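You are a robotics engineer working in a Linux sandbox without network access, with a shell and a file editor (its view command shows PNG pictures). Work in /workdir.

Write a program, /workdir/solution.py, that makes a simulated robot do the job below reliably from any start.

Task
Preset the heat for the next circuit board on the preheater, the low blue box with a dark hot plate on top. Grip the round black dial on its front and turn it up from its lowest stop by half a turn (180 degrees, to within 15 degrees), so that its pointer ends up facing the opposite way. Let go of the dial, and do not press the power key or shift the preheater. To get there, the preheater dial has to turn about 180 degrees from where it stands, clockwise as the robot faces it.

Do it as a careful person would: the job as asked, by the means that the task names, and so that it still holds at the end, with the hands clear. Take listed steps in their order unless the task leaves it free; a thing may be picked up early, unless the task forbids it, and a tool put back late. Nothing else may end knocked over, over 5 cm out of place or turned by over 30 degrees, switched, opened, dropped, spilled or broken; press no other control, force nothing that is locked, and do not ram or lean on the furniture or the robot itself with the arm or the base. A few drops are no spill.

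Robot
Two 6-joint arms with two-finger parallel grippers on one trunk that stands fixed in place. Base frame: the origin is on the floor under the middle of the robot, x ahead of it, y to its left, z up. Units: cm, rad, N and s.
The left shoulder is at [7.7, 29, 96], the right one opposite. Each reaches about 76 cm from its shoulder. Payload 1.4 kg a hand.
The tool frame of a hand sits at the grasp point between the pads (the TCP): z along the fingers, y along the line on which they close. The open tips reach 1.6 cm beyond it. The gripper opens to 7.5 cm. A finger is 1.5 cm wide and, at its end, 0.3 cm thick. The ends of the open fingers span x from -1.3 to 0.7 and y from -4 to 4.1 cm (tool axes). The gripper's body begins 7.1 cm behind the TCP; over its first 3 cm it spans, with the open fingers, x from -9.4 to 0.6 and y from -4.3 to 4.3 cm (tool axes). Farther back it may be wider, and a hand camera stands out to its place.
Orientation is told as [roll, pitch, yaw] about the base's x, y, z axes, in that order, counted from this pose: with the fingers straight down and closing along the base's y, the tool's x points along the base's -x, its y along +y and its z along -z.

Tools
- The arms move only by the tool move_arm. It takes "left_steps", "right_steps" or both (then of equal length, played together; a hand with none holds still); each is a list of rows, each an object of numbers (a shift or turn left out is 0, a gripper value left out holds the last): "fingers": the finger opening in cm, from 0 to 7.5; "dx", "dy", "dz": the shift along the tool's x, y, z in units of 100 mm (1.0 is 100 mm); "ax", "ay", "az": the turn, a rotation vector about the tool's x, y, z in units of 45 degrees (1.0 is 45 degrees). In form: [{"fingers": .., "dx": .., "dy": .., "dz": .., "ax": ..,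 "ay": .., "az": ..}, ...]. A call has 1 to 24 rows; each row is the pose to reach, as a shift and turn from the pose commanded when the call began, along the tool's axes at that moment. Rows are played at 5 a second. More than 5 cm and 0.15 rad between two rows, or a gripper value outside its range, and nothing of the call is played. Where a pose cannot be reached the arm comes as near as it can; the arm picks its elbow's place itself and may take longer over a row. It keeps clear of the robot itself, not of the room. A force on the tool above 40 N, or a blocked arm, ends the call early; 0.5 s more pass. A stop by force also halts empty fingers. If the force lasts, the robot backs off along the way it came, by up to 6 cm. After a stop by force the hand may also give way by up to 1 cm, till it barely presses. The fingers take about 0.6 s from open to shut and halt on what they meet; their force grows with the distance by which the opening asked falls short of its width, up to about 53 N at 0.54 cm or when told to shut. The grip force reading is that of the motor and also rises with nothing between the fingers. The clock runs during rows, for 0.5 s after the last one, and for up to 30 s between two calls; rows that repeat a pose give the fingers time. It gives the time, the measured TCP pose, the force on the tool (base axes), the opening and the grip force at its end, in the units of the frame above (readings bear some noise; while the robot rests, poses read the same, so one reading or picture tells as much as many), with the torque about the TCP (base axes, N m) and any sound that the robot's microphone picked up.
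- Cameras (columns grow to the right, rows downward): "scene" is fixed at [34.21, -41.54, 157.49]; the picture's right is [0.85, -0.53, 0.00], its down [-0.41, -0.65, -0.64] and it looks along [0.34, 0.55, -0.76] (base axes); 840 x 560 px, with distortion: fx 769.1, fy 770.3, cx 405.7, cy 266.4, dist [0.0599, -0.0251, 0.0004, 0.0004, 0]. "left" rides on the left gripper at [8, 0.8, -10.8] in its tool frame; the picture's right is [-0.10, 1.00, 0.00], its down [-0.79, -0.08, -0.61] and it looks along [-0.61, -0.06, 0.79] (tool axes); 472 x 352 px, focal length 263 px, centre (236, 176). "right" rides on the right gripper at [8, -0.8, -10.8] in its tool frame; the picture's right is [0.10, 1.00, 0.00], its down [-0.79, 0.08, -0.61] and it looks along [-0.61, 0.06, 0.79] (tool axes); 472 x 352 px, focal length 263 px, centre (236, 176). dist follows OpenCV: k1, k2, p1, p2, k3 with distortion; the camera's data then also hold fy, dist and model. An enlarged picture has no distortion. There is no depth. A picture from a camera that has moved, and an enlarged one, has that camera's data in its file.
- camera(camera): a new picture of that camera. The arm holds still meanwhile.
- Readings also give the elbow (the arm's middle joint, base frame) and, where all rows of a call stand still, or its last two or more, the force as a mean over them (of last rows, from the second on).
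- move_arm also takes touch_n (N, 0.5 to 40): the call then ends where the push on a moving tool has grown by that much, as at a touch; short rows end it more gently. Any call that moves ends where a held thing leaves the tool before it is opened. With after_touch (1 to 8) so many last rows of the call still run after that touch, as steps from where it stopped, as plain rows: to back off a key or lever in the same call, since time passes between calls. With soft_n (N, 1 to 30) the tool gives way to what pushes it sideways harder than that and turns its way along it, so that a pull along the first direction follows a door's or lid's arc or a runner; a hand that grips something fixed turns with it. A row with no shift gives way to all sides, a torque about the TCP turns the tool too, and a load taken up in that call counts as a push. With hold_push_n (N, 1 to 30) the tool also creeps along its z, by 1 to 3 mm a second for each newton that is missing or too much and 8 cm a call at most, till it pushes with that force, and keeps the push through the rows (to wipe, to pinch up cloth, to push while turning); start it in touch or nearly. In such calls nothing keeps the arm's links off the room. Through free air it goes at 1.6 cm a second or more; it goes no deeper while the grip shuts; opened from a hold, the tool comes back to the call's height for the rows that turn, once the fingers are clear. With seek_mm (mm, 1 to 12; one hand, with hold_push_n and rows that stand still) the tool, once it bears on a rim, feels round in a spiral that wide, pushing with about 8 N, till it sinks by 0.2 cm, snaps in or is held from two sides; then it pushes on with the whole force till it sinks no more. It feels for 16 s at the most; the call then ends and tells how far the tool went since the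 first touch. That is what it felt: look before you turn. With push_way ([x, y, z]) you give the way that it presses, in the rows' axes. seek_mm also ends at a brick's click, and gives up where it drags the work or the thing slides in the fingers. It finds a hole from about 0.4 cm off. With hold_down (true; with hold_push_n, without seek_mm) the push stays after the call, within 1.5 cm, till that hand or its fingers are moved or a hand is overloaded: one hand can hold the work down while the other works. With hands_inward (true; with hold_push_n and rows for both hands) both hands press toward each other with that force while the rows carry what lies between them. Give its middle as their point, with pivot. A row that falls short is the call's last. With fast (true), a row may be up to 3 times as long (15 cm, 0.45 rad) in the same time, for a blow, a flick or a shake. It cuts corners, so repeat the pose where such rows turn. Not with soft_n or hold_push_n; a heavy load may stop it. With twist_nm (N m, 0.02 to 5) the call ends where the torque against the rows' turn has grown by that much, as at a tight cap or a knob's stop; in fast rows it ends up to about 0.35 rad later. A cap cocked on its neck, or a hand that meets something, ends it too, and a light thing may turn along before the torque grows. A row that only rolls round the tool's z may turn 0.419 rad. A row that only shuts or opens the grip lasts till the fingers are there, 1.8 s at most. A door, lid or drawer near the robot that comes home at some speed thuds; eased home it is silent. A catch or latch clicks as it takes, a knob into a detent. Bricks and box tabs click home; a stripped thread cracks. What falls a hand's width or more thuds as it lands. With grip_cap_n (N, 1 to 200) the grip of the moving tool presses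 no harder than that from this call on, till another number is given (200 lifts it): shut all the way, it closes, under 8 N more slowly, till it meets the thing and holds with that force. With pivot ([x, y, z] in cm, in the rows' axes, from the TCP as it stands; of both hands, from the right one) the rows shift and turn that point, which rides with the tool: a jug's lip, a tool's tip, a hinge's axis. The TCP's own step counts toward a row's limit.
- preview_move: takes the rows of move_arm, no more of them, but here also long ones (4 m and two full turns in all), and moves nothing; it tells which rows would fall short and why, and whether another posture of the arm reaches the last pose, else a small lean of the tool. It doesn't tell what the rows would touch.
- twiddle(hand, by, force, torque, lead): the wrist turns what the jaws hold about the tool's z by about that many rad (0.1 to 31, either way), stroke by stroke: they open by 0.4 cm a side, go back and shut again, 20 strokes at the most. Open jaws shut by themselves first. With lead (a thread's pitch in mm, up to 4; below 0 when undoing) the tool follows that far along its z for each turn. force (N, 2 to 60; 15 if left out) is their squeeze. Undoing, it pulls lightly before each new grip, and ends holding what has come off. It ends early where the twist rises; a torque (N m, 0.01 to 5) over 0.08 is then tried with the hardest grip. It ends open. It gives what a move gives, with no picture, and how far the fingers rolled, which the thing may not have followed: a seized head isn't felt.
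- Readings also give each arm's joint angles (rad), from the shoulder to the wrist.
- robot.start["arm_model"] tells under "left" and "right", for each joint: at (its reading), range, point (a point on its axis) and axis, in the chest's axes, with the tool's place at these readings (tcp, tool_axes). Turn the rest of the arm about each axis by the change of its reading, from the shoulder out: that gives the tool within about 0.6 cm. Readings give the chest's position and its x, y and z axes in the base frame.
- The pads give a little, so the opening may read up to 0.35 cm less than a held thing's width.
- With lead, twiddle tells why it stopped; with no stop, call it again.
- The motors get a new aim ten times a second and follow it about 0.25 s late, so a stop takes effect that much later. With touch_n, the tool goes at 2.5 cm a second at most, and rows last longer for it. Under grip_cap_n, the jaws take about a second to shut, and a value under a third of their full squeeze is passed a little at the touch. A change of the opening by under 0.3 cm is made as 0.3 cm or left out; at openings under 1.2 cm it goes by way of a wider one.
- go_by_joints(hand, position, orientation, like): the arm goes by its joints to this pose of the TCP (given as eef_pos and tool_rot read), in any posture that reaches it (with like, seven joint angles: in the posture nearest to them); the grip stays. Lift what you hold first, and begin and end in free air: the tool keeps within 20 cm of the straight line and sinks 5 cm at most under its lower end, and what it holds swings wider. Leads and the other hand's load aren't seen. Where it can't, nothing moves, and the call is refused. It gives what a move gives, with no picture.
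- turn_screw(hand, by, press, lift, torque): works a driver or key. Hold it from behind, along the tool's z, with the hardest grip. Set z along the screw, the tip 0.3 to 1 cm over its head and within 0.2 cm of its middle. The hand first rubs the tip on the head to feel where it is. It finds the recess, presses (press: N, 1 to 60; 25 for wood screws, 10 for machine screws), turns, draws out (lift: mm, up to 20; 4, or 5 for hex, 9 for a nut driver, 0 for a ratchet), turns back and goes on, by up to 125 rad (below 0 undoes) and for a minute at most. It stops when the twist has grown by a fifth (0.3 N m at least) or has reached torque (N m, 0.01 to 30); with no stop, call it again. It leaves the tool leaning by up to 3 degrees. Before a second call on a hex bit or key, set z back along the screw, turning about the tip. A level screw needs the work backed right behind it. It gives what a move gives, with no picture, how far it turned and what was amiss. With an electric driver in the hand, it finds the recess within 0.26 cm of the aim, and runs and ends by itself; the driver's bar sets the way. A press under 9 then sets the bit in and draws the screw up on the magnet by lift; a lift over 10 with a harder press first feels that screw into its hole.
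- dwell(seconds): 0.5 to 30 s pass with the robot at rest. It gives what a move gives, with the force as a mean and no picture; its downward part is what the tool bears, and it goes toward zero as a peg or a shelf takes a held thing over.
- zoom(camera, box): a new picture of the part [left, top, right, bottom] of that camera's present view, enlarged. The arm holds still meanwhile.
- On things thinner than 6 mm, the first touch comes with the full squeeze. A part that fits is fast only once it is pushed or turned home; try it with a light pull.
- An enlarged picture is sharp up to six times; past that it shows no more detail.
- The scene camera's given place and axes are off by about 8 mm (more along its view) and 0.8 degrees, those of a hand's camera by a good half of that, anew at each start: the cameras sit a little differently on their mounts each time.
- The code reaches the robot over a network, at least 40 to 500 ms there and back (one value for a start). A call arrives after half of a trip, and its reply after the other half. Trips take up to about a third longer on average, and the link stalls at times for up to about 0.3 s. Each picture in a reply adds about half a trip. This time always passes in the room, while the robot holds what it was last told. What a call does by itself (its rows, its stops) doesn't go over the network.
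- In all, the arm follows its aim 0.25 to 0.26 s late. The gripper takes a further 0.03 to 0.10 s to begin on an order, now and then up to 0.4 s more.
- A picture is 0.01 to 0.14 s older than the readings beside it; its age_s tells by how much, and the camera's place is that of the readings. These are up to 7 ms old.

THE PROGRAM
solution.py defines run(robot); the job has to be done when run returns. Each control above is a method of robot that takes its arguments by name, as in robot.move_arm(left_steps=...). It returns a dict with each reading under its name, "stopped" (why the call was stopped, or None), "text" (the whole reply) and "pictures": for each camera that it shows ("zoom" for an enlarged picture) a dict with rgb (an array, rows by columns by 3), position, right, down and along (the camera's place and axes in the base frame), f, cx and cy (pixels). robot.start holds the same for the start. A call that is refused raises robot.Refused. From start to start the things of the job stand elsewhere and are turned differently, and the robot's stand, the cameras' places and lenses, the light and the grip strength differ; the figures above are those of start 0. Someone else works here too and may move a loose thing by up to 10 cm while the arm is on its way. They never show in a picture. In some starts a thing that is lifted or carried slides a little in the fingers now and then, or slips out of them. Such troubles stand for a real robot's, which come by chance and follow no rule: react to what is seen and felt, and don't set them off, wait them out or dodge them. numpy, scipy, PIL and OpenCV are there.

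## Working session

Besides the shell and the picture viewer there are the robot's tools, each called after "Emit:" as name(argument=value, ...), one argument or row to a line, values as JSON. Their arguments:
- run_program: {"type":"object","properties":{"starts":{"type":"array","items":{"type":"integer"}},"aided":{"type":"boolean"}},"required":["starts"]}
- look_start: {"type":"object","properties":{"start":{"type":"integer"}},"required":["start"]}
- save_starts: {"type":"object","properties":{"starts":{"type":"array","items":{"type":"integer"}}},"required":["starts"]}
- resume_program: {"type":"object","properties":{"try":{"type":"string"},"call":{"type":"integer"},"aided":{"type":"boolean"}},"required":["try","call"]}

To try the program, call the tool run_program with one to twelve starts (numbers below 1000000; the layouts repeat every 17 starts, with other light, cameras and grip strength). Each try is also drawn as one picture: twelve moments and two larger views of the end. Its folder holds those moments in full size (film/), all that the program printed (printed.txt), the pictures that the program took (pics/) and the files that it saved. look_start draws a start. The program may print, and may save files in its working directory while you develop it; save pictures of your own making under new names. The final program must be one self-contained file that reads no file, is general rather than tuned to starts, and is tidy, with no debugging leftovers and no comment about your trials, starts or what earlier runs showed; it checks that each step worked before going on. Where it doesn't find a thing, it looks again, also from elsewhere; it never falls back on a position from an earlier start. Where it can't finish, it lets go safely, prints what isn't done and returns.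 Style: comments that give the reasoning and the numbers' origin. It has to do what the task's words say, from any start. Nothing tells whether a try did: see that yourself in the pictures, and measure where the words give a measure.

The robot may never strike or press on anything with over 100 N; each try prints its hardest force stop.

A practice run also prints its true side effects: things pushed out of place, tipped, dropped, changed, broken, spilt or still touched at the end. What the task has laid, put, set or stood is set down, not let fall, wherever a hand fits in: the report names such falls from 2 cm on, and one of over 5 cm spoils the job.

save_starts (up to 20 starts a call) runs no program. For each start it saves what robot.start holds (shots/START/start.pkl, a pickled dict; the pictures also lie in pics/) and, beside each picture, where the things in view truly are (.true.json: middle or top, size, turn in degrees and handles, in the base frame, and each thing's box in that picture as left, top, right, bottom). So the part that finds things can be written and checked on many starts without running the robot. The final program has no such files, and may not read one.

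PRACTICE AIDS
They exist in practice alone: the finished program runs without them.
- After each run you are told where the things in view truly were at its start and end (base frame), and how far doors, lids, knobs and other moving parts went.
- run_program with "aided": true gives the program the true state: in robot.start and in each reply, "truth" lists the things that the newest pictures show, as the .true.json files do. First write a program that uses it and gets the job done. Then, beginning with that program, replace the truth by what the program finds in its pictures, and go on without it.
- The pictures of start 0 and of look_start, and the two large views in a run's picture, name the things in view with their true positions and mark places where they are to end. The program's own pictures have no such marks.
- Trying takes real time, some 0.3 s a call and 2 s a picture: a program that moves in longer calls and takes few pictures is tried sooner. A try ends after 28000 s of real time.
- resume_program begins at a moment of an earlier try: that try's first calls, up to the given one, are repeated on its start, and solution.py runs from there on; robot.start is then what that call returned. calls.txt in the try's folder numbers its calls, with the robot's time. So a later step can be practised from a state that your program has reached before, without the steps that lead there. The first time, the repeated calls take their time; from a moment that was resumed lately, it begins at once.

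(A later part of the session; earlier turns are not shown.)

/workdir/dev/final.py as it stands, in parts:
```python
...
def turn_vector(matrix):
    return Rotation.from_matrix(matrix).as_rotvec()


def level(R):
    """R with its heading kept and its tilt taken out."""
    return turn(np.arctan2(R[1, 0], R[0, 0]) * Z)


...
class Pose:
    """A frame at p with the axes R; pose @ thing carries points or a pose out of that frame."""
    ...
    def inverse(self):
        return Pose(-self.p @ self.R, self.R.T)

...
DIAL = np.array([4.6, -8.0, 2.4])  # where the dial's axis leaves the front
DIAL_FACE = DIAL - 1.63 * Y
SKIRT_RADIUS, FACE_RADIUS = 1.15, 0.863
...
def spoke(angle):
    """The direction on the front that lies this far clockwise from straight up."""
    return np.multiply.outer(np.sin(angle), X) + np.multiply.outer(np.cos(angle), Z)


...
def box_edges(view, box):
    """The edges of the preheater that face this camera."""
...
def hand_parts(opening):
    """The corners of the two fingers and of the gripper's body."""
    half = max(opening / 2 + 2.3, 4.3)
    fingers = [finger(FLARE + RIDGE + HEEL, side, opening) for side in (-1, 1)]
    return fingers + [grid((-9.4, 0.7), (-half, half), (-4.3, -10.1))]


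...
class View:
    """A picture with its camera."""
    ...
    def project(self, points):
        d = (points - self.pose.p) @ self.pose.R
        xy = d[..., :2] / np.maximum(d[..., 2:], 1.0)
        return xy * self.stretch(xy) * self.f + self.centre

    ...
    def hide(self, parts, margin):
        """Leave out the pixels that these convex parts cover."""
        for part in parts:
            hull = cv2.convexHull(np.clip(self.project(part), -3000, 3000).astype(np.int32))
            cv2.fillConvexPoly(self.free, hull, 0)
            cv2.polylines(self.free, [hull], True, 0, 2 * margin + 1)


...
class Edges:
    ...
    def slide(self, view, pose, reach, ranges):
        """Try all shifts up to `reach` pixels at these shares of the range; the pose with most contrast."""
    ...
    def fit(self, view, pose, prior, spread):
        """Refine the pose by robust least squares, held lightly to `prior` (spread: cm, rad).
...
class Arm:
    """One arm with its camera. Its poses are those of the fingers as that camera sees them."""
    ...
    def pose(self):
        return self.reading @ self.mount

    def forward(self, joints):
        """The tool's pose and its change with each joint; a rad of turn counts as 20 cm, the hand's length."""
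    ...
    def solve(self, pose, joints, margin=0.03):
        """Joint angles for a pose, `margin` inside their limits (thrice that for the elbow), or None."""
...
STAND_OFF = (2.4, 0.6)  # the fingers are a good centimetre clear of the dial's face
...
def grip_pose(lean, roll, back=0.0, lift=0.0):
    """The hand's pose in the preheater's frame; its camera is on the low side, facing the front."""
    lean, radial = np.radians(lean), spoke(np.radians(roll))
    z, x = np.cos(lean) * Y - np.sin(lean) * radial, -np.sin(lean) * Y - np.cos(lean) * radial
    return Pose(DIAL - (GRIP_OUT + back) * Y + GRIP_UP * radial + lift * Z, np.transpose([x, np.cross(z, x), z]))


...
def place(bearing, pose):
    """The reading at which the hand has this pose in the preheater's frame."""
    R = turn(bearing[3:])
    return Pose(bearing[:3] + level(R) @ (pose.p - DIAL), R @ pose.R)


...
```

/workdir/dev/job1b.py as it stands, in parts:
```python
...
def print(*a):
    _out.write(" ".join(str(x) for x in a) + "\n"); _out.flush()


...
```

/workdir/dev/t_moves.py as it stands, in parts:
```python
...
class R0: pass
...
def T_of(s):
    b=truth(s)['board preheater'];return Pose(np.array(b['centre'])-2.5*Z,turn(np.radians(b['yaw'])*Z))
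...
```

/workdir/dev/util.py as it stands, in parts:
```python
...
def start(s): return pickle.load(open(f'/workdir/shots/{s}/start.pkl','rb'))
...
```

```bash
cd /workdir; cp dev/final.py solution.py; cat > dev/lg.py <<'E'
from final import *
import pickle,sys,glob
np.set_printoptions(precision=2,suppress=True,linewidth=220)
def load(d): return pickle.load(open(d+'/log.pkl','rb'))
def mkview(e):
    v=View(e['picture']);pose=Pose(*e['reading'])@Pose(*e['mount'])
    v.hide([pose@p for p in hand_parts(e['opening'])],3 if e['share'] else 12)
    return v,pose
def stats(view,box):
    edges=box_edges(view,box)
    b,good,seen=edges.fit(view,box,box,(2,0.04))
    on=np.linalg.norm((edges.points-DIAL)[:,::2],axis=1)<SKIRT_RADIUS+0.01
    return b,good.sum()/max(seen.sum(),100),(good&on).sum(),(seen&on).sum()
def show(d):
    for e in load(d):
        k=e['kind']
        if k=='visit': v=e
        if k=='look': l=e;view,pose=mkview(e)
        if k=='match' and not e['args']:
            g=Pose(*e['guess'])
            want=grip_pose(v['lean'],v['roll'],*v['station'])
            if e['box'] is None: print(f"{l['hand'][0]} lean {v['lean']} roll {v['roll']:5.1f} {str(v['station']):11} NONE",stats(view,box_edges(view,g).slide(view,g,20,(0.98,1,1.02)))[1:]);continue
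            b=Pose(*e['box']);h=b.inverse()@pose
            _,sh,gd,sd=stats(view,b)
            print(f"{l['hand'][0]} lean {v['lean']} roll {v['roll']:5.1f} {str(v['station']):11} off",h.p-want.p,'rot',np.degrees(turn_vector(h.R@want.R.T)).round(1),'track',(pose.p-v['goal'][0])@level(b.R),f"share {sh:.2f} dial {gd}/{sd} j",l['joints'])
        if k=='zoom': print('   zoom',e['angle'])
        if k=='trouble': print('   TROUBLE',e['msg'])
        if k=='send' and e['fingers'] is not None: print('   fingers',e['fingers'],e['opening'])
if __name__=='__main__':
    for d in sys.argv[1:]: print(d);show(d)
E
cd dev; python lg.py ../runs/016_start1014 ../runs/016_start1011
```

```text
../runs/016_start1014
l lean 41 roll  35.0 (10, 11)    off [0.95 1.4  0.5 ] rot [-2.6  5.1 -0.2] track [ 0.08 -0.16 -0.33] share 0.95 dial 25/36 j [-0.    0.47  1.48  0.47  0.81 -1.41]
l lean 41 roll  35.0 (8, 6)      off [-0.04  0.1  -0.24] rot [ 0.  -0.1  0. ] track [-0.03 -0.02 -0.12] share 0.85 dial 33/39 j [-0.01  0.6   1.49  0.38  0.77 -1.36]
l lean 41 roll  35.0 (5, 2.5)    off [-0.   -0.05 -0.03] rot [ 0.8 -0.2  0.2] track [ 0.12  0.09 -0.08] share 0.99 dial 39/40 j [ 0.06  0.66  1.54  0.22  0.81 -1.29]
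   fingers 3.2 3.22
l lean 41 roll  35.0 (2.4, 0.6)  off [-0.06  0.1  -0.07] rot [ 0.2 -0.   0.4] track [-0.05 -0.   -0.09] share 0.99 dial 40/40 j [ 0.11  0.71  1.55  0.14  0.85 -1.25]
l lean 41 roll  60.0 (2.4, 0.6)  off [ 0.26 -0.1   0.51] rot [ 0.1 -0.1  1. ] track [-0.02 -0.02 -0.03] share 0.98 dial 31/34 j [ 0.14  0.66  1.95 -0.58  0.95 -1.34]
l lean 41 roll  10.0 (2.4, 0.6)  off [-0.22  0.21 -0.17] rot [ 0.1  0.8 -0.9] track [-0.24 -0.06  0.46] share 0.86 dial 43/43 j [ 0.08  1.07  0.72  1.    0.75 -1.22]
   zoom 240.88669840132036
l lean 41 roll  10.0 ()          off [-0.43 -0.09  0.5 ] rot [ 0.6  0.6 -0.4] track [-0.29  0.2   0.43] share 0.84 dial 18/34 j [ 0.13  1.08  0.7   0.95  0.77 -1.15]
l lean 41 roll  10.0 ()          off [-0.11 -0.02 -0.27] rot [ 2.6 -0.1  0.1] track [-0.11 -0.01 -0.11] share 0.91 dial 33/41 j [ 0.13  1.07  0.74  0.93  0.77 -1.13]
   fingers 0 1.96
   fingers 3.2 3.18
l lean 41 roll  55.0 (2.4, 0.6)  off [-0.04  0.29  0.12] rot [-0.7  0.5 -0.2] track [-0.08  0.02  0.12] share 0.97 dial 35/39 j [ 0.14  0.66  1.87 -0.42  0.93 -1.34]
   zoom 285.65949281278785
l lean 41 roll  10.0 (2.4, 0.6)  off [-0.11  0.3   0.86] rot [-2.   0.7 -0.5] track [-0.23  0.07  0.78] share 0.95 dial 38/38 j [ 0.1   1.07  0.67  1.05  0.8  -1.21]
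l lean 41 roll  10.0 ()          off [ 0.22 -0.22 -0.64] rot [ 1.3 -0.7 -0.1] track [ 0.38  0.02 -0.61] share 0.84 dial 17/33 j [ 0.13  1.07  0.75  0.94  0.78 -1.14]
l lean 41 roll  10.0 ()          off [ 0.1   0.12 -0.24] rot [ 1.7 -0.4 -0.2] track [ 0.1   0.15 -0.17] share 0.89 dial 36/43 j [ 0.14  1.1   0.67  0.99  0.81 -1.15]
   fingers 0 2.0
   fingers 3.2 3.15
l lean 41 roll  55.1 (2.4, 0.6)  off [ 0.01 -0.01 -0.61] rot [ 4.  -0.1 -0.6] track [ 0.15 -0.06 -0.29] share 0.99 dial 41/43 j [ 0.13  0.67  1.89 -0.44  0.92 -1.33]
   zoom 335.1334057346387
l lean 41 roll  10.0 (2.4, 0.6)  off [-0.08  0.45  0.46] rot [-3.5  0.2 -0.9] track [-0.09  0.18  0.4 ] share 0.93 dial 35/38 j [ 0.11  1.09  0.63  1.09  0.83 -1.21]
l lean 41 roll  10.0 ()          off [-0.05 -0.21 -0.08] rot [3.  0.  0.5] track [ 0.16  0.03 -0.02] share 0.88 dial 32/42 j [ 0.13  1.04  0.79  0.9   0.79 -1.12]
   fingers 0 1.96
   fingers 3.2 3.18
l lean 41 roll  52.9 (2.4, 0.6)  off [ 0.16 -0.12 -0.57] rot [ 1.7 -0.3 -0.9] track [ 0.23  0.04 -0.36] share 0.95 dial 39/45 j [ 0.14  0.64  1.84 -0.29  0.96 -1.37]
   zoom 24.03422703547497
l lean 41 roll  10.0 (2.4, 0.6)  off [0.15 0.2  0.09] rot [-3.4 -0.4 -0.5] track [-0.03 -0.11 -0.  ] share 0.95 dial 39/39 j [ 0.1   1.07  0.68  1.06  0.83 -1.2 ]
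l lean 41 roll  10.0 ()          off [ 0.11 -0.34 -0.55] rot [ 1.7 -0.8  0.5] track [ 0.31 -0.09 -0.48] share 0.86 dial 25/39 j [ 0.13  1.05  0.79  0.91  0.79 -1.12]
l lean 41 roll  10.0 ()          off [ 0.42 -0.07 -0.44] rot [ 1.5 -0.9 -0.4] track [ 0.37 -0.09 -0.43] share 0.84 dial 15/29 j [ 0.14  1.07  0.72  0.98  0.81 -1.15]
l lean 41 roll  10.0 ()          off [ 0.25 -0.11 -0.36] rot [ 0.3 -1.  -0.5] track [ 0.25  0.03 -0.31] share 0.84 dial 26/36 j [ 0.15  1.11  0.64  1.04  0.85 -1.15]
   fingers 0 1.96
   fingers 3.2 3.22
l lean 41 roll  46.9 (2.4, 0.6)  off [ 0.27 -0.15 -0.6 ] rot [ 0.9 -0.5  0.5] track [ 0.26 -0.11 -0.45] share 0.90 dial 33/41 j [ 0.15  0.64  1.74 -0.08  1.   -1.35]
   zoom None
   TROUBLE the dial's pointer cannot be made out
   fingers 7.5 7.47
l lean 41 roll  25.0 (10, 11)    off [0.85 1.24 0.29] rot [-2.4  4.9 -1.2] track [ 0.11 -0.15 -0.3 ] share 0.94 dial 28/39 j [-0.01  0.59  1.22  0.78  0.79 -1.4 ]
l lean 41 roll  25.0 (8, 6)      off [ 0.29  0.07 -0.64] rot [ 0.1 -0.5  0.2] track [ 0.25 -0.03 -0.53] share 0.97 dial 35/40 j [-0.01  0.7   1.26  0.67  0.76 -1.33]
l lean 41 roll  25.0 (5, 2.5)    off [ 0.21  0.05 -0.3 ] rot [ 0.6 -0.8  0.2] track [ 0.29 -0.02 -0.32] share 1.00 dial 41/41 j [ 0.05  0.74  1.32  0.52  0.78 -1.26]
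   fingers 3.2 3.29
l lean 38 roll  25.0 (2.4, 0.6)  off [ 0.22 -0.12 -0.79] rot [ 2.2 -0.6  0.9] track [ 0.23 -0.19 -0.62] share 0.98 dial 32/32 j [ 0.09  0.79  1.36  0.4   0.77 -1.21]
l lean 38 roll  45.0 (2.4, 0.6)  off [ 0.18 -0.03  0.49] rot [-0.9 -0.2  1.2] track [ 0.02 -0.04 -0.05] share 0.97 dial 36/40 j [ 0.12  0.65  1.75 -0.15  0.86 -1.28]
   TROUBLE the left arm fell short
   TROUBLE the way is out of the left arm's reach
../runs/016_start1011
l lean 41 roll  15.0 (10, 11)    off [-0.68 -0.24  0.46] rot [ 1.6 -0.5  0. ] track [ 0.18 -0.1  -0.25] share 0.89 dial 25/37 j [-0.2   0.42  1.4   0.93  0.77 -1.39]
l lean 41 roll  15.0 (8, 6)      off [-0.13 -0.05  0.02] rot [-0.1  0.6  1. ] track [-0.29 -0.02 -0.02] share 0.85 dial 28/39 j [-0.13  0.43  1.61  0.65  0.82 -1.32]
l lean 41 roll  15.0 (5, 2.5)    off [ 0.06 -0.05 -0.17] rot [-0.4 -0.7 -0.2] track [ 0.07 -0.05 -0.23] share 0.96 dial 35/40 j [-0.07  0.5   1.66  0.51  0.84 -1.26]
   fingers 3.2 3.19
l lean 41 roll  10.0 (2.4, 0.6)  off [-0.14 -0.03 -0.2 ] rot [-0.2 -0.6 -0.3] track [-0.15  0.04 -0.15] share 0.84 dial 24/41 j [-0.02  0.6   1.57  0.52  0.84 -1.17]
l lean 41 roll  35.0 (2.4, 0.6)  off [0.26 0.09 0.06] rot [ 0.7  0.3 -0.3] track [-0.1   0.09  0.07] share 0.91 dial 27/40 j [ 0.03  0.4   2.07 -0.17  0.97 -1.24]
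l lean 41 roll -15.0 (2.4, 0.6)  off [-0.33 -0.05 -0.7 ] rot [ 3.9  0.2 -0.8] track [-0.09 -0.13 -0.09] share 0.86 dial 27/40 j [-0.06  1.01  0.82  1.27  0.72 -1.18]
   zoom 239.49441791281086
l lean 41 roll -15.0 ()          NONE (np.float64(0.7391304347826086), np.int64(13), np.int64(39))
l lean 41 roll -15.0 ()          off [-0.3   0.01  0.13] rot [2.3 0.4 0.3] track [-0.27  0.3  -0.01] share 0.74 dial 16/39 j [ 0.01  1.03  0.76  1.25  0.78 -1.07]
   fingers 0 1.98
   fingers 3.2 3.16
l lean 41 roll  30.0 (2.4, 0.6)  off [0.02 0.33 0.02] rot [-0.7  0.1 -0.2] track [-0.08  0.03 -0.03] share 0.89 dial 26/40 j [ 0.03  0.43  1.96  0.    0.96 -1.23]
   zoom 288.8387182732367
l lean 41 roll -15.0 (2.4, 0.6)  off [ 0.09  0.26 -0.08] rot [-4.1 -0.  -0.6] track [ 0.1  -0.06 -0.1 ] share 0.89 dial 27/34 j [-0.02  1.02  0.76  1.32  0.82 -1.13]
l lean 41 roll -15.0 ()          off [-0.21 -0.18  0.45] rot [-1.8  0.5  0.2] track [-0.17  0.04  0.32] share 0.84 dial 25/40 j [ 0.    1.    0.82  1.21  0.75 -1.08]
l lean 41 roll -15.0 ()          off [ 0.2   0.07 -0.36] rot [ 2.7  0.1 -0.3] track [ 0.05 -0.13 -0.26] share 0.80 dial 18/39 j [-0.01  0.99  0.87  1.17  0.73 -1.09]
   fingers 0 1.95
   fingers 3.2 3.16
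l lean 41 roll  28.6 (2.4, 0.6)  off [ 0.22 -0.15 -0.19] rot [-0.1 -0.4 -0.3] track [ 0.26 -0.1  -0.2 ] share 0.95 dial 36/42 j [ 0.01  0.43  1.96  0.02  0.94 -1.22]
   zoom 333.1354260617614
l lean 41 roll -15.0 (2.4, 0.6)  off [ 0.13 -0.13 -0.59] rot [ 2.8 -1.   0. ] track [ 0.25 -0.04 -0.24] share 0.85 dial 25/35 j [-0.04  1.    0.81  1.29  0.77 -1.14]
l lean 41 roll -15.0 ()          off [ 0.14 -0.44  0.12] rot [ 1.1 -0.9  0.3] track [ 0.28 -0.02 -0.13] share 0.74 dial 15/36 j [ 0.02  1.04  0.74  1.28  0.81 -1.06]
l lean 41 roll -15.0 ()          off [ 0.05 -0.23  0.08] rot [ 0.8 -0.2  0.2] track [ 0.03 -0.18  0.08] share 0.71 dial 16/41 j [ 0.03  1.05  0.7   1.3   0.84 -1.06]
   fingers 0 2.01
   fingers 3.2 3.16
l lean 41 roll  28.2 (2.4, 0.6)  off [ 0.14  0.22 -0.18] rot [-0.4 -0.   0. ] track [ 0.09  0.1  -0.18] share 0.94 dial 32/40 j [ 0.02  0.43  1.95  0.03  0.96 -1.22]
   zoom 18.76015262871525
l lean 41 roll -15.0 (2.4, 0.6)  off [ 0.14  0.02 -0.43] rot [ 1.6 -0.5  0.1] track [ 0.08 -0.09  0.  ] share 0.79 dial 21/35 j [-0.01  1.04  0.71  1.36  0.85 -1.11]
l lean 41 roll -15.0 ()          off [ 0.11 -0.53  0.32] rot [ 1.1 -0.6  0.5] track [ 0.24 -0.11 -0.01] share 0.71 dial 15/35 j [ 0.04  1.09  0.6   1.38  0.87 -1.05]
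l lean 41 roll -15.0 ()          NONE (np.float64(0.6792452830188679), np.int64(14), np.int64(39))
l lean 41 roll -15.0 ()          off [-0.02 -0.51  0.02] rot [-0.6 -0.3  0.3] track [-0.06 -0.49  0.03] share 0.68 dial 14/40 j [ 0.05  1.15  0.49  1.44  0.91 -1.04]
   fingers 0 2.01
   fingers 3.2 3.16
l lean 41 roll  25.7 (2.4, 0.6)  off [-0.01  0.31 -0.52] rot [-1.2 -0.  -0.4] track [ 0.01  0.23 -0.59] share 0.87 dial 23/41 j [ 0.02  0.46  1.89  0.1   0.95 -1.22]
   zoom 61.91530336525343
```

```bash
cd /workdir/dev; cat > an7.py <<'E'
from lg import *
for d in sys.argv[1:]:
    print(d);ref=None
    for e in load(d):
        k=e['kind']
        if k=='visit': v=e
        if k=='look': l=e;view,pose=mkview(e)
        if k=='match' and not e['args'] and e['box'] is not None:
            b=Pose(*e['box'])
            if v['station']==(8,6): ref=b
            out=''
            if ref is not None:
              for sp in (0.04,0.01,0.004):
                g=Pose(b@DIAL-ref.R@DIAL,ref.R)
                ed=box_edges(view,g);c,good,seen=ed.fit(view,ed.slide(view,g,3,(1,)),g,(2,sp))
                out+=f" | {np.degrees(turn_vector(ref.R.T@c.R)).round(1)} {(c.inverse()@pose.p-b.inverse()@pose.p)} {good.sum()/seen.sum():.2f}"
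            print(f"{v['roll']:4.0f} {str(v['station']):10}",out)
E
python an7.py ../runs/016_start1014 ../runs/016_start1017 | head -60
```

```text
../runs/016_start1014
  35 (10, 11)   
  35 (8, 6)      | [-0.  0.  0.] [-0.   -0.01  0.  ] 0.85 | [0. 0. 0.] [-0.  0. -0.] 0.85 | [ 0.  0. -0.] [ 0. -0.  0.] 0.85
  35 (5, 2.5)    | [-0.4 -0.1 -0.4] [-0.  0.  0.] 0.99 | [-0.2 -0.1 -0.2] [-0.03 -0.02  0.03] 0.99 | [-0.1 -0.  -0. ] [-0.05 -0.03  0.06] 0.99
  35 (2.4, 0.6)  | [-0.5 -0.1 -0.6] [-0.01 -0.02  0.01] 0.99 | [-0.3 -0.1 -0.3] [-0.03 -0.06  0.03] 0.99 | [-0.1 -0.1 -0.1] [-0.05 -0.09  0.05] 0.99
  60 (2.4, 0.6)  | [-0.7  0.1 -1.5] [-0.   -0.01  0.  ] 0.98 | [-0.3  0.2 -0.5] [-0.07 -0.18  0.06] 0.96 | [-0.1  0.1 -0.1] [-0.09 -0.26  0.08] 0.95
  10 (2.4, 0.6)  | [-0.9 -0.3  0.9] [-0.   -0.02  0.01] 0.94 | [-0.4 -0.4  0.3] [0.04 0.06 0.03] 0.93 | [-0.1 -0.4  0.1] [0.06 0.1  0.05] 0.93
  10 ()          | [-0.9 -0.2  0.8] [0.01 0.01 0.01] 0.90 | [-0.5 -0.2  0.6] [0.02 0.03 0.02] 0.90 | [-0.1 -0.3  0.2] [0.04 0.07 0.03] 0.89
  10 ()          | [-3.2 -0.2  0.7] [0.   0.   0.01] 0.86 | [-0.3 -0.1  0.5] [0.02 0.04 0.11] 0.80 | [-0.  -0.2  0.1] [0.03 0.11 0.11] 0.76
  55 (2.4, 0.6)  | [-0.7  0.1 -1. ] [-0.   -0.02  0.01] 0.97 | [-0.3  0.1 -0.4] [-0.04 -0.12  0.04] 0.95 | [-0.1  0.1 -0.1] [-0.05 -0.17  0.07] 0.94
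  10 (2.4, 0.6)  | [-1.  -0.1  1.1] [0.01 0.01 0.01] 0.95 | [-0.6 -0.2  0.8] [0.04 0.07 0.03] 0.95 | [-0.1 -0.3  0.2] [0.08 0.17 0.05] 0.91
  10 ()          | [-2.9 -0.2  0.9] [0.   0.   0.01] 0.83 | [-0.1 -0.3  0.2] [0.03 0.13 0.09] 0.74 | [-0.  -0.3  0.1] [0.03 0.15 0.1 ] 0.73
  10 ()          | [-1.  -0.1  0.9] [-0.    0.05  0.12] 0.86 | [-0.5 -0.2  0.7] [0.01 0.09 0.13] 0.92 | [-0.1 -0.3  0.1] [0.02 0.18 0.13] 0.87
  55 (2.4, 0.6)  | [-4.7  0.  -0.6] [-0.01 -0.02  0.01] 0.96 | [-0.2  0.1 -0.3] [-0.03  0.02  0.36] 0.98 | [-0.   0.1 -0.1] [-0.05 -0.02  0.37] 0.98
  10 (2.4, 0.6)  | [-1.1 -0.1  1.8] [0.   0.02 0.03] 0.93 | [-0.5 -0.4  0.7] [0.08 0.19 0.03] 0.89 | [-0.1 -0.4  0.2] [0.11 0.28 0.05] 0.86
  10 ()          | [-0.8 -0.1  1.3] [-0.    0.06  0.14] 0.82 | [-0.3 -0.2  0.9] [0.02 0.11 0.15] 0.81 | [-0.  -0.3  0.2] [0.04 0.24 0.13] 0.75
  53 (2.4, 0.6)  | [-0.8  0.1 -0.4] [0.02 0.24 0.39] 0.99 | [-0.4  0.1 -0.1] [0.01 0.21 0.43] 0.99 | [-0.1  0.1 -0. ] [0.   0.2  0.45] 0.99
  10 (2.4, 0.6)  | [-1.1 -0.1  1.7] [0.01 0.02 0.02] 0.94 | [-0.5 -0.3  0.8] [0.08 0.18 0.04] 0.91 | [-0.1 -0.4  0.2] [0.12 0.26 0.05] 0.86
  10 ()          | [-3.2 -0.2  1.2] [0.01 0.   0.01] 0.84 | [-0.1 -0.3  0.4] [0.04 0.17 0.11] 0.79 | [-0.  -0.3  0.1] [0.04 0.21 0.11] 0.78
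  10 ()          | [-0.6 -0.1  1.4] [-0.01  0.05  0.16] 0.82 | [-0.2 -0.3  0.5] [0.02 0.2  0.14] 0.78 | [-0.1 -0.4  0.2] [0.03 0.24 0.14] 0.84
  10 ()          | [-1.1 -0.   1.5] [0.   0.13 0.15] 0.91 | [-0.5 -0.2  0.7] [0.03 0.25 0.15] 0.87 | [-0.1 -0.3  0.2] [0.04 0.35 0.14] 0.84
  47 (2.4, 0.6)  | [-0.7  0.1  0.1] [-0.02  0.25  0.51] 1.00 | [-0.4  0.1  0.1] [-0.01  0.26  0.53] 0.99 | [-0.1  0.1  0. ] [-0.01  0.28  0.54] 0.99
  25 (10, 11)    | [0.  0.1 0.8] [0.01 0.01 0.  ] 0.94 | [0.  0.  0.7] [ 0.04  0.02 -0.01] 0.94 | [ 0.  -0.1  0.3] [ 0.14  0.09 -0.04] 0.93
  25 (8, 6)      | [-0. -0. -0.] [-0.   -0.   -0.01] 0.97 | [-0. -0. -0.] [ 0. -0. -0.] 0.97 | [-0. -0. -0.] [-0.  0. -0.] 0.97
  25 (5, 2.5)    | [-0.5 -0.  -0.2] [-0.   -0.01  0.  ] 1.00 | [-0.3 -0.  -0.1] [-0.02 -0.01  0.03] 1.00 | [-0.1 -0.  -0. ] [-0.03 -0.01  0.06] 1.00
  25 (2.4, 0.6)  | [-3.2 -0.2 -0.6] [-0.01 -0.02  0.01] 0.98 | [-0.2 -0.2 -0.3] [-0.04 -0.03  0.25] 0.88 | [-0.  -0.1 -0. ] [-0.05 -0.06  0.27] 0.85
  45 (2.4, 0.6)  | [-0.8  0.1 -1.5] [-0.   -0.02  0.01] 0.96 | [-0.3  0.1 -0.5] [-0.07 -0.17  0.06] 0.96 | [-0.1  0.1 -0.1] [-0.09 -0.24  0.09] 0.95
../runs/016_start1017
   0 (10, 11)   
   0 (8, 6)      | [0. 0. 0.] [-0.  0.  0.] 0.99 | [-0.  0.  0.] [-0.01 -0.   -0.  ] 0.99 | [0. 0. 0.] [-0.  0.  0.] 0.99
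   0 (5, 2.5)    | [-0.4 -0.2 -0.1] [-0. -0. -0.] 0.99 | [-0.2 -0.2 -0.1] [-0.01  0.    0.03] 0.99 | [-0.1 -0.2 -0. ] [-0.02  0.01  0.05] 0.99
   0 (2.4, 0.6)  | [-3.3 -0.3 -0.3] [0.   0.   0.01] 0.94 | [-0.  -0.3 -0.1] [-0.01  0.08  0.25] 0.88 | [-0.  -0.2 -0. ] [-0.02  0.07  0.26] 0.88
  25 (2.4, 0.6)  | [-3.5 -0.4 -0.3] [0.   0.   0.02] 0.94 | [-0.1 -0.4 -0.1] [-0.01  0.1   0.29] 0.88 | [-0.  -0.3 -0. ] [-0.03  0.09  0.3 ] 0.88
 -25 (2.4, 0.6)  | [-0.3 -0.2  0.4] [0.   0.12 0.26] 0.97 | [-0.1 -0.3  0.2] [0.02 0.14 0.27] 0.97 | [-0.  -0.3  0.1] [0.03 0.15 0.28] 0.97
 -25 ()          | [ 0.1 -0.2  0.1] [0.   0.05 0.12] 0.86 | [ 0.  -0.2  0.1] [0.01 0.05 0.12] 0.85 | [ 0.  -0.2  0.1] [0.01 0.05 0.12] 0.85
  20 (2.4, 0.6)  | [-0.1 -0.4 -0. ] [-0.05  0.2   0.34] 1.00 | [-0.  -0.4  0. ] [-0.06  0.19  0.35] 1.00 | [-0.  -0.4  0. ] [-0.06  0.19  0.35] 1.00
 -25 (2.4, 0.6)  | [-0.6 -0.2  0.4] [-0.    0.09  0.27] 0.90 | [-0.1 -0.2  0.2] [0.01 0.11 0.31] 0.95 | [-0.  -0.2  0.1] [0.03 0.12 0.32] 0.95
 -25 ()          | [ 0.1 -0.2  0.1] [0.01 0.07 0.13] 0.86 | [ 0.  -0.2  0.1] [0.01 0.07 0.13] 0.87 | [-0.  -0.2  0.1] [0.01 0.07 0.13] 0.86
  20 (2.4, 0.6)  | [-0.  -0.4  0. ] [-0.03  0.2   0.37] 1.00 | [-0.  -0.4  0. ] [-0.03  0.2   0.37] 1.00 | [-0.  -0.4  0.1] [-0.03  0.2   0.37] 1.00
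 -25 (2.4, 0.6)  | [-0.2 -0.2  0.4] [0.01 0.1  0.29] 0.98 | [-0.1 -0.2  0.3] [0.02 0.12 0.3 ] 0.98 | [-0.  -0.2  0.1] [0.03 0.13 0.3 ] 0.98
 -25 ()          | [-0.1 -0.2  0.1] [0.   0.06 0.12] 0.87 | [-0.  -0.2  0.1] [0.01 0.06 0.12] 0.88 | [-0.  -0.2  0.1] [0.01 0.06 0.12] 0.87
  21 (2.4, 0.6)  | [ 0.2 -0.4 -0. ] [-0.03  0.29  0.39] 0.99 | [ 0.1 -0.4 -0. ] [-0.04  0.29  0.39] 0.99 | [ 0.  -0.4  0. ] [-0.04  0.28  0.39] 0.99
 -25 (2.4, 0.6)  | [-0.4 -0.2  0.5] [-0.01  0.09  0.29] 0.92 | [-0.2 -0.2  0.2] [0.01 0.11 0.31] 0.97 | [-0.  -0.2  0.1] [0.03 0.12 0.32] 0.97
 -25 ()          | [-0.1 -0.2  0.1] [0.   0.06 0.11] 0.87 | [-0.  -0.2  0.1] [0.   0.06 0.12] 0.87 | [-0.  -0.2  0.1] [0.01 0.06 0.12] 0.87
  11 (2.4, 0.6)  | [-0.1 -0.3  0. ] [-0.03  0.19  0.37] 0.99 | [-0.1 -0.3  0. ] [-0.03  0.2   0.38] 0.99 | [-0.  -0.3  0. ] [-0.03  0.2   0.38] 0.99
 -25 (2.4, 0.6)  | [-0.3 -0.2  0.4] [-0.01  0.08  0.31] 0.89 | [-0.1 -0.2  0.3] [0.   0.1  0.32] 0.89 | [-0.  -0.2  0.1] [0.02 0.11 0.33] 0.89
 -25 ()          | [-0.2 -0.2  0.1] [0.01 0.06 0.12] 0.87 | [-0.  -0.2  0.1] [0.01 0.06 0.12] 0.87 | [-0.  -0.2  0. ] [0.01 0.06 0.12] 0.87
 -14 (2.4, 0.6)  | [-0.4 -0.2  0.3] [-0.01  0.11  0.31] 0.98 | [-0.2 -0.2  0.2] [0.01 0.12 0.32] 0.98 | [-0.  -0.2  0.1] [0.02 0.13 0.34] 0.97
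```

```bash
cd /workdir/dev; cat > an8.py <<'E'
from lg import *
ims=[]
for d in sorted(glob.glob('../runs/016_*')):
    for e in load(d):
        if e['kind']=='zoom' and e['angle'] is None:
            v=View(e['picture']);box=Pose(*e['box']);im=cv2.resize(e['picture']['rgb'][...,::-1],None,fx=1,fy=1).copy()
            print(im.shape)
            for r in (0.3,0.68,FACE_RADIUS):
                for p in v.project(box@(DIAL_FACE+r*spoke(np.radians(np.arange(0,360,10))))): cv2.circle(im,(int(p[0]+.5),int(p[1]+.5)),1,(0,0,255),-1)
            ims.append(im)
cv2.imwrite('/tmp/sheet.png',np.hstack(ims))
L=load('../runs/016_start1014')
for e in L[-8:]: print({k:v for k,v in e.items() if k not in('picture','bearings')})
E
python an8.py
```

```text
(352, 472, 3)
(352, 472, 3)
{'kind': 'visit', 'roll': np.int64(45), 'station': (2.4, 0.6), 'lean': 38, 'rolls': array([ 5., 25., 45.]), 'goal': (array([60.32, 16.38, 88.31]), array([[ 0.4 ,  0.77,  0.5 ],
       [ 0.68,  0.12, -0.72],
       [-0.61,  0.63, -0.47]]))}
{'kind': 'send', 'hand': 'left', 'n': 8, 'fingers': None, 'reading': (array([60.69, 15.93, 88.06]), array([[ 0.39,  0.76,  0.51],
       [ 0.69,  0.13, -0.71],
       [-0.61,  0.63, -0.47]])), 'joints': array([ 0.12,  0.65,  1.75, -0.15,  0.86, -1.28]), 'opening': 3.29}
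{'kind': 'look', 'hand': 'left', 'reading': (array([60.69, 15.93, 88.06]), array([[ 0.39,  0.76,  0.51],
       [ 0.69,  0.13, -0.71],
       [-0.61,  0.63, -0.47]])), 'mount': (array([ 0.06, -0.11, -0.65]), array([[ 1.  ,  0.  , -0.01],
       [-0.  ,  1.  , -0.  ],
       [ 0.01,  0.  ,  1.  ]])), 'share': np.float64(0.9886363636363636), 'opening': 3.29, 'joints': array([ 0.12,  0.65,  1.75, -0.15,  0.86, -1.28]), 'aim': array([ 0.12,  0.63,  1.75, -0.15,  0.87, -1.29])}
{'kind': 'match', 'guess': (array([66.95,  4.88, 84.28]), array([[-0.98,  0.15,  0.1 ],
       [-0.15, -0.99,  0.02],
       [ 0.1 ,  0.01,  0.99]])), 'box': (array([66.89,  4.71, 83.99]), array([[-0.99,  0.13,  0.09],
       [-0.13, -0.99,  0.04],
       [ 0.1 ,  0.03,  0.99]])), 'args': ()}
{'kind': 'visit', 'roll': np.int64(5), 'station': (2.4, 0.6), 'lean': 38, 'rolls': array([ 5., 25., 45.]), 'goal': (array([60.84, 16.46, 88.55]), array([[-0.1 ,  0.99,  0.11],
       [ 0.6 ,  0.15, -0.78],
       [-0.79, -0.01, -0.61]]))}
{'kind': 'send', 'hand': 'left', 'n': 12, 'fingers': None, 'reading': (array([60.25, 16.15, 85.6 ]), array([[-0.16,  0.98,  0.08],
       [ 0.61,  0.16, -0.77],
       [-0.77, -0.08, -0.63]])), 'joints': array([ 0.07,  1.28,  0.4 ,  1.26,  0.7 , -1.21]), 'opening': 3.29}
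{'kind': 'trouble', 'msg': 'the left arm fell short'}
{'kind': 'trouble', 'msg': "the way is out of the left arm's reach"}
```

View /tmp/sheet.png

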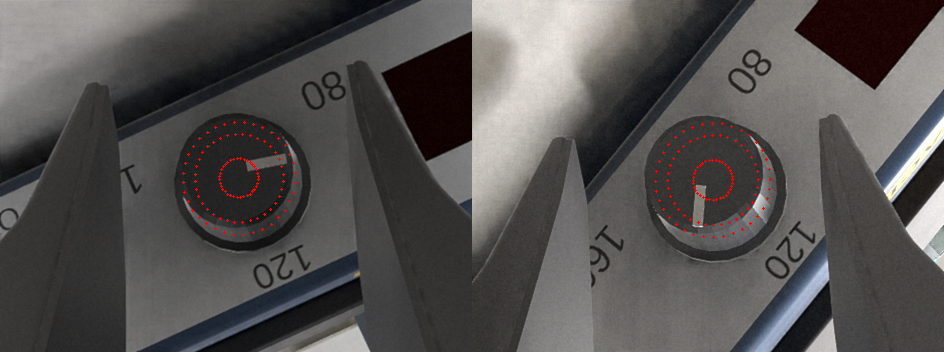

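```bash
cd /workdir/dev; cat > an9.py <<'E'
from lg import *
from t_moves import *
L=load('../runs/016_start1014');r=R0();r.start=L[0]['start'];a=Arm(r,'left');a.mount=Pose(*L[-6]['mount'])
j=L[-6]['joints'];g=Pose(*L[-4]['goal']);print('goal joints',a.solve(g,j),'got',L[-3]['joints'])
T=a.forward(L[-3]['joints'])[0];print('model vs reading',T.p-L[-3]['reading'][0])
for s,h in((2,'right'),(3,'right'),(8,'left'),(11,'left'),(5,'left'),(15,'right')):
    r=R0();r.start=start(s);T=T_of(s);a=Arm(r,h);b=np.r_[T@DIAL,turn_vector(T.R)]
    print(s,h,'rolls',np.arange(-50,61,10))
    for lean in (35,38,41,44,47):
        row=[]
        for roll in range(-50,61,10):
            f=[a.solve(place(b,grip_pose(lean,roll,*at)),a.home,0.03) for at in ((),STAND_OFF)]
            row.append('   -   ' if any(x is None for x in f) else '%.2f/%02d'%(min(x[2] for x in f),100*min(np.delete(np.minimum(x-a.limits[:,0],a.limits[:,1]-x),2).min() for x in f) if 1 else 0))
        print('  ',lean,' '.join(row))
E
python an9.py
cat > an10.py <<'E'
from lg import *
L=load('../runs/016_start1017');ims=[];n=0
for e in L:
    k=e['kind']
    if k=='visit': v=e
    if k=='look': l=e;view,pose=mkview(e)
    if k=='match' and not e['args'] and e['box'] is not None:
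        b=Pose(*e['box'])
        if v['station']==(8,6): ref=b
        n+=1
        if n in(4,8):
            g=Pose(b@DIAL-ref.R@DIAL,ref.R);ed=box_edges(view,g);c,good,seen=ed.fit(view,ed.slide(view,g,3,(1,)),g,(2,0.01))
            for q in (b,c):
                ed=box_edges(view,q);q,good,seen=ed.fit(view,q,q,(2,0.002));print((q.inverse()@view.pose.p))
                im=cv2.resize(np.clip(view.rgb[...,::-1]*1.5,0,255).astype(np.uint8),None,fx=3,fy=3,interpolation=cv2.INTER_CUBIC)
                for p,g_,s_ in zip(view.project(q@ed.points),good,seen):
                    if s_: cv2.circle(im,tuple(((p+.5)*3).astype(int).tolist()),2,(0,255,0) if g_ else (0,0,255),-1)
                u=((view.project(b@DIAL)+.5)*3).astype(int);ims.append(im[u[1]-200:u[1]+200,u[0]-300:u[0]+450])
cv2.imwrite('/tmp/sheet.png',np.vstack([np.hstack(ims[:2]),np.hstack(ims[2:])]))
E
python an10.py
```

```text
goal joints [ 0.07  1.23  0.41  1.23  0.7  -1.21] got [ 0.07  1.28  0.4   1.26  0.7  -1.21]
model vs reading [0.   0.   0.01]
2 right rolls [-50 -40 -30 -20 -10   0  10  20  30  40  50  60]
   35    -       -       -       -       -       -       -       -       -    0.81/88 1.05/83 1.20/75
   38    -       -       -       -       -       -       -       -       -    0.78/88 1.05/83 1.21/75
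   41    -       -       -       -       -       -       -       -       -    0.75/88 1.04/83 1.20/75
   44    -       -       -       -       -       -       -       -       -    0.71/86 1.02/83 1.19/75
   47    -       -       -       -       -       -       -       -       -    0.65/84 0.99/83 1.18/76
3 right rolls [-50 -40 -30 -20 -10   0  10  20  30  40  50  60]
   35 1.40/109 1.32/113 1.21/112 1.08/108 0.91/101 0.68/90    -       -       -       -       -       -   
   38 1.36/111 1.26/112 1.14/110 0.99/105 0.79/96 0.43/79    -       -       -       -       -       -   
   41 1.31/110 1.20/110 1.07/107 0.89/101 0.63/90    -       -       -       -       -       -       -   
   44 1.25/108 1.13/108 0.98/104 0.77/96    -       -       -       -       -       -       -       -   
   47 1.19/106 1.05/105 0.87/100 0.59/89    -       -       -       -       -       -       -       -   
8 left rolls [-50 -40 -30 -20 -10   0  10  20  30  40  50  60]
   35    -       -       -    0.88/28 1.21/57 1.46/62 1.67/67 1.86/72 2.02/77 2.16/82 2.27/77 2.36/58
   38    -       -       -    0.79/21 1.15/55 1.42/67 1.64/73 1.84/78 2.01/84 2.15/83 2.27/77 2.36/60
   41    -       -       -    0.68/14 1.10/50 1.38/73 1.61/78 1.82/84 1.99/87 2.14/83 2.27/78 2.36/62
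   44    -       -       -    0.54/06 1.04/45 1.34/75 1.58/84 1.79/90 1.98/88 2.13/84 2.26/78 2.36/64
   47    -       -       -       -    0.97/39 1.30/70 1.55/89 1.77/91 1.96/88 2.12/84 2.25/79 2.35/67
11 left rolls [-50 -40 -30 -20 -10   0  10  20  30  40  50  60]
   35    -       -       -       -       -       -    0.95/63 1.27/66 1.51/69 1.69/72 1.84/69 1.94/64
   38    -       -       -       -       -       -    0.92/68 1.26/72 1.50/76 1.69/73 1.84/69 1.95/64
   41    -       -       -       -       -       -    0.88/65 1.24/78 1.49/76 1.69/73 1.85/69 1.96/65
   44    -       -       -       -       -       -    0.83/61 1.22/78 1.48/76 1.69/74 1.85/70 1.97/65
   47    -       -       -       -       -       -    0.78/58 1.19/79 1.47/77 1.68/74 1.85/70 1.97/66
5 left rolls [-50 -40 -30 -20 -10   0  10  20  30  40  50  60]
   35    -       -    1.10/03 1.35/30 1.58/55 1.78/58 1.97/61 2.15/63 2.32/66 2.47/67 2.59/65 2.69/46
   38    -       -       -    1.33/27 1.56/53 1.77/64 1.96/66 2.15/69 2.32/71 2.47/69 2.60/66 2.69/48
   41    -       -       -    1.30/25 1.53/52 1.75/69 1.95/72 2.14/73 2.32/72 2.47/70 2.60/67 2.70/50
   44    -       -       -    1.26/23 1.51/50 1.73/74 1.94/75 2.13/75 2.31/74 2.47/72 2.60/69 2.71/52
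   47    -       -       -    1.23/21 1.49/48 1.72/73 1.93/77 2.12/76 2.30/75 2.46/73 2.60/70 2.71/54
15 right rolls [-50 -40 -30 -20 -10   0  10  20  30  40  50  60]
   35 1.46/87 1.46/98 1.45/111 1.45/124 1.45/129 1.45/130 1.45/130 1.45/126 1.46/112 1.47/100 1.47/88 1.48/78
   38 1.39/83 1.38/95 1.37/109 1.37/123 1.37/127 1.37/128 1.37/127 1.38/124 1.38/110 1.39/97 1.40/85 1.41/74
   41 1.31/80 1.29/93 1.29/107 1.28/122 1.28/124 1.28/125 1.29/124 1.29/123 1.30/108 1.31/94 1.32/81 1.34/70
   44 1.21/77 1.20/91 1.19/105 1.19/119 1.19/121 1.19/121 1.19/121 1.20/119 1.20/106 1.21/92 1.23/78 1.25/66
   47 1.11/74 1.09/88 1.08/104 1.08/113 1.08/111 1.08/111 1.08/112 1.09/114 1.10/105 1.11/90 1.13/75 1.16/62
[  4.01 -24.96   3.08]
[  3.97 -24.89   4.09]
[  4.73 -25.09   4.08]
[  4.52 -24.83   5.46]
```

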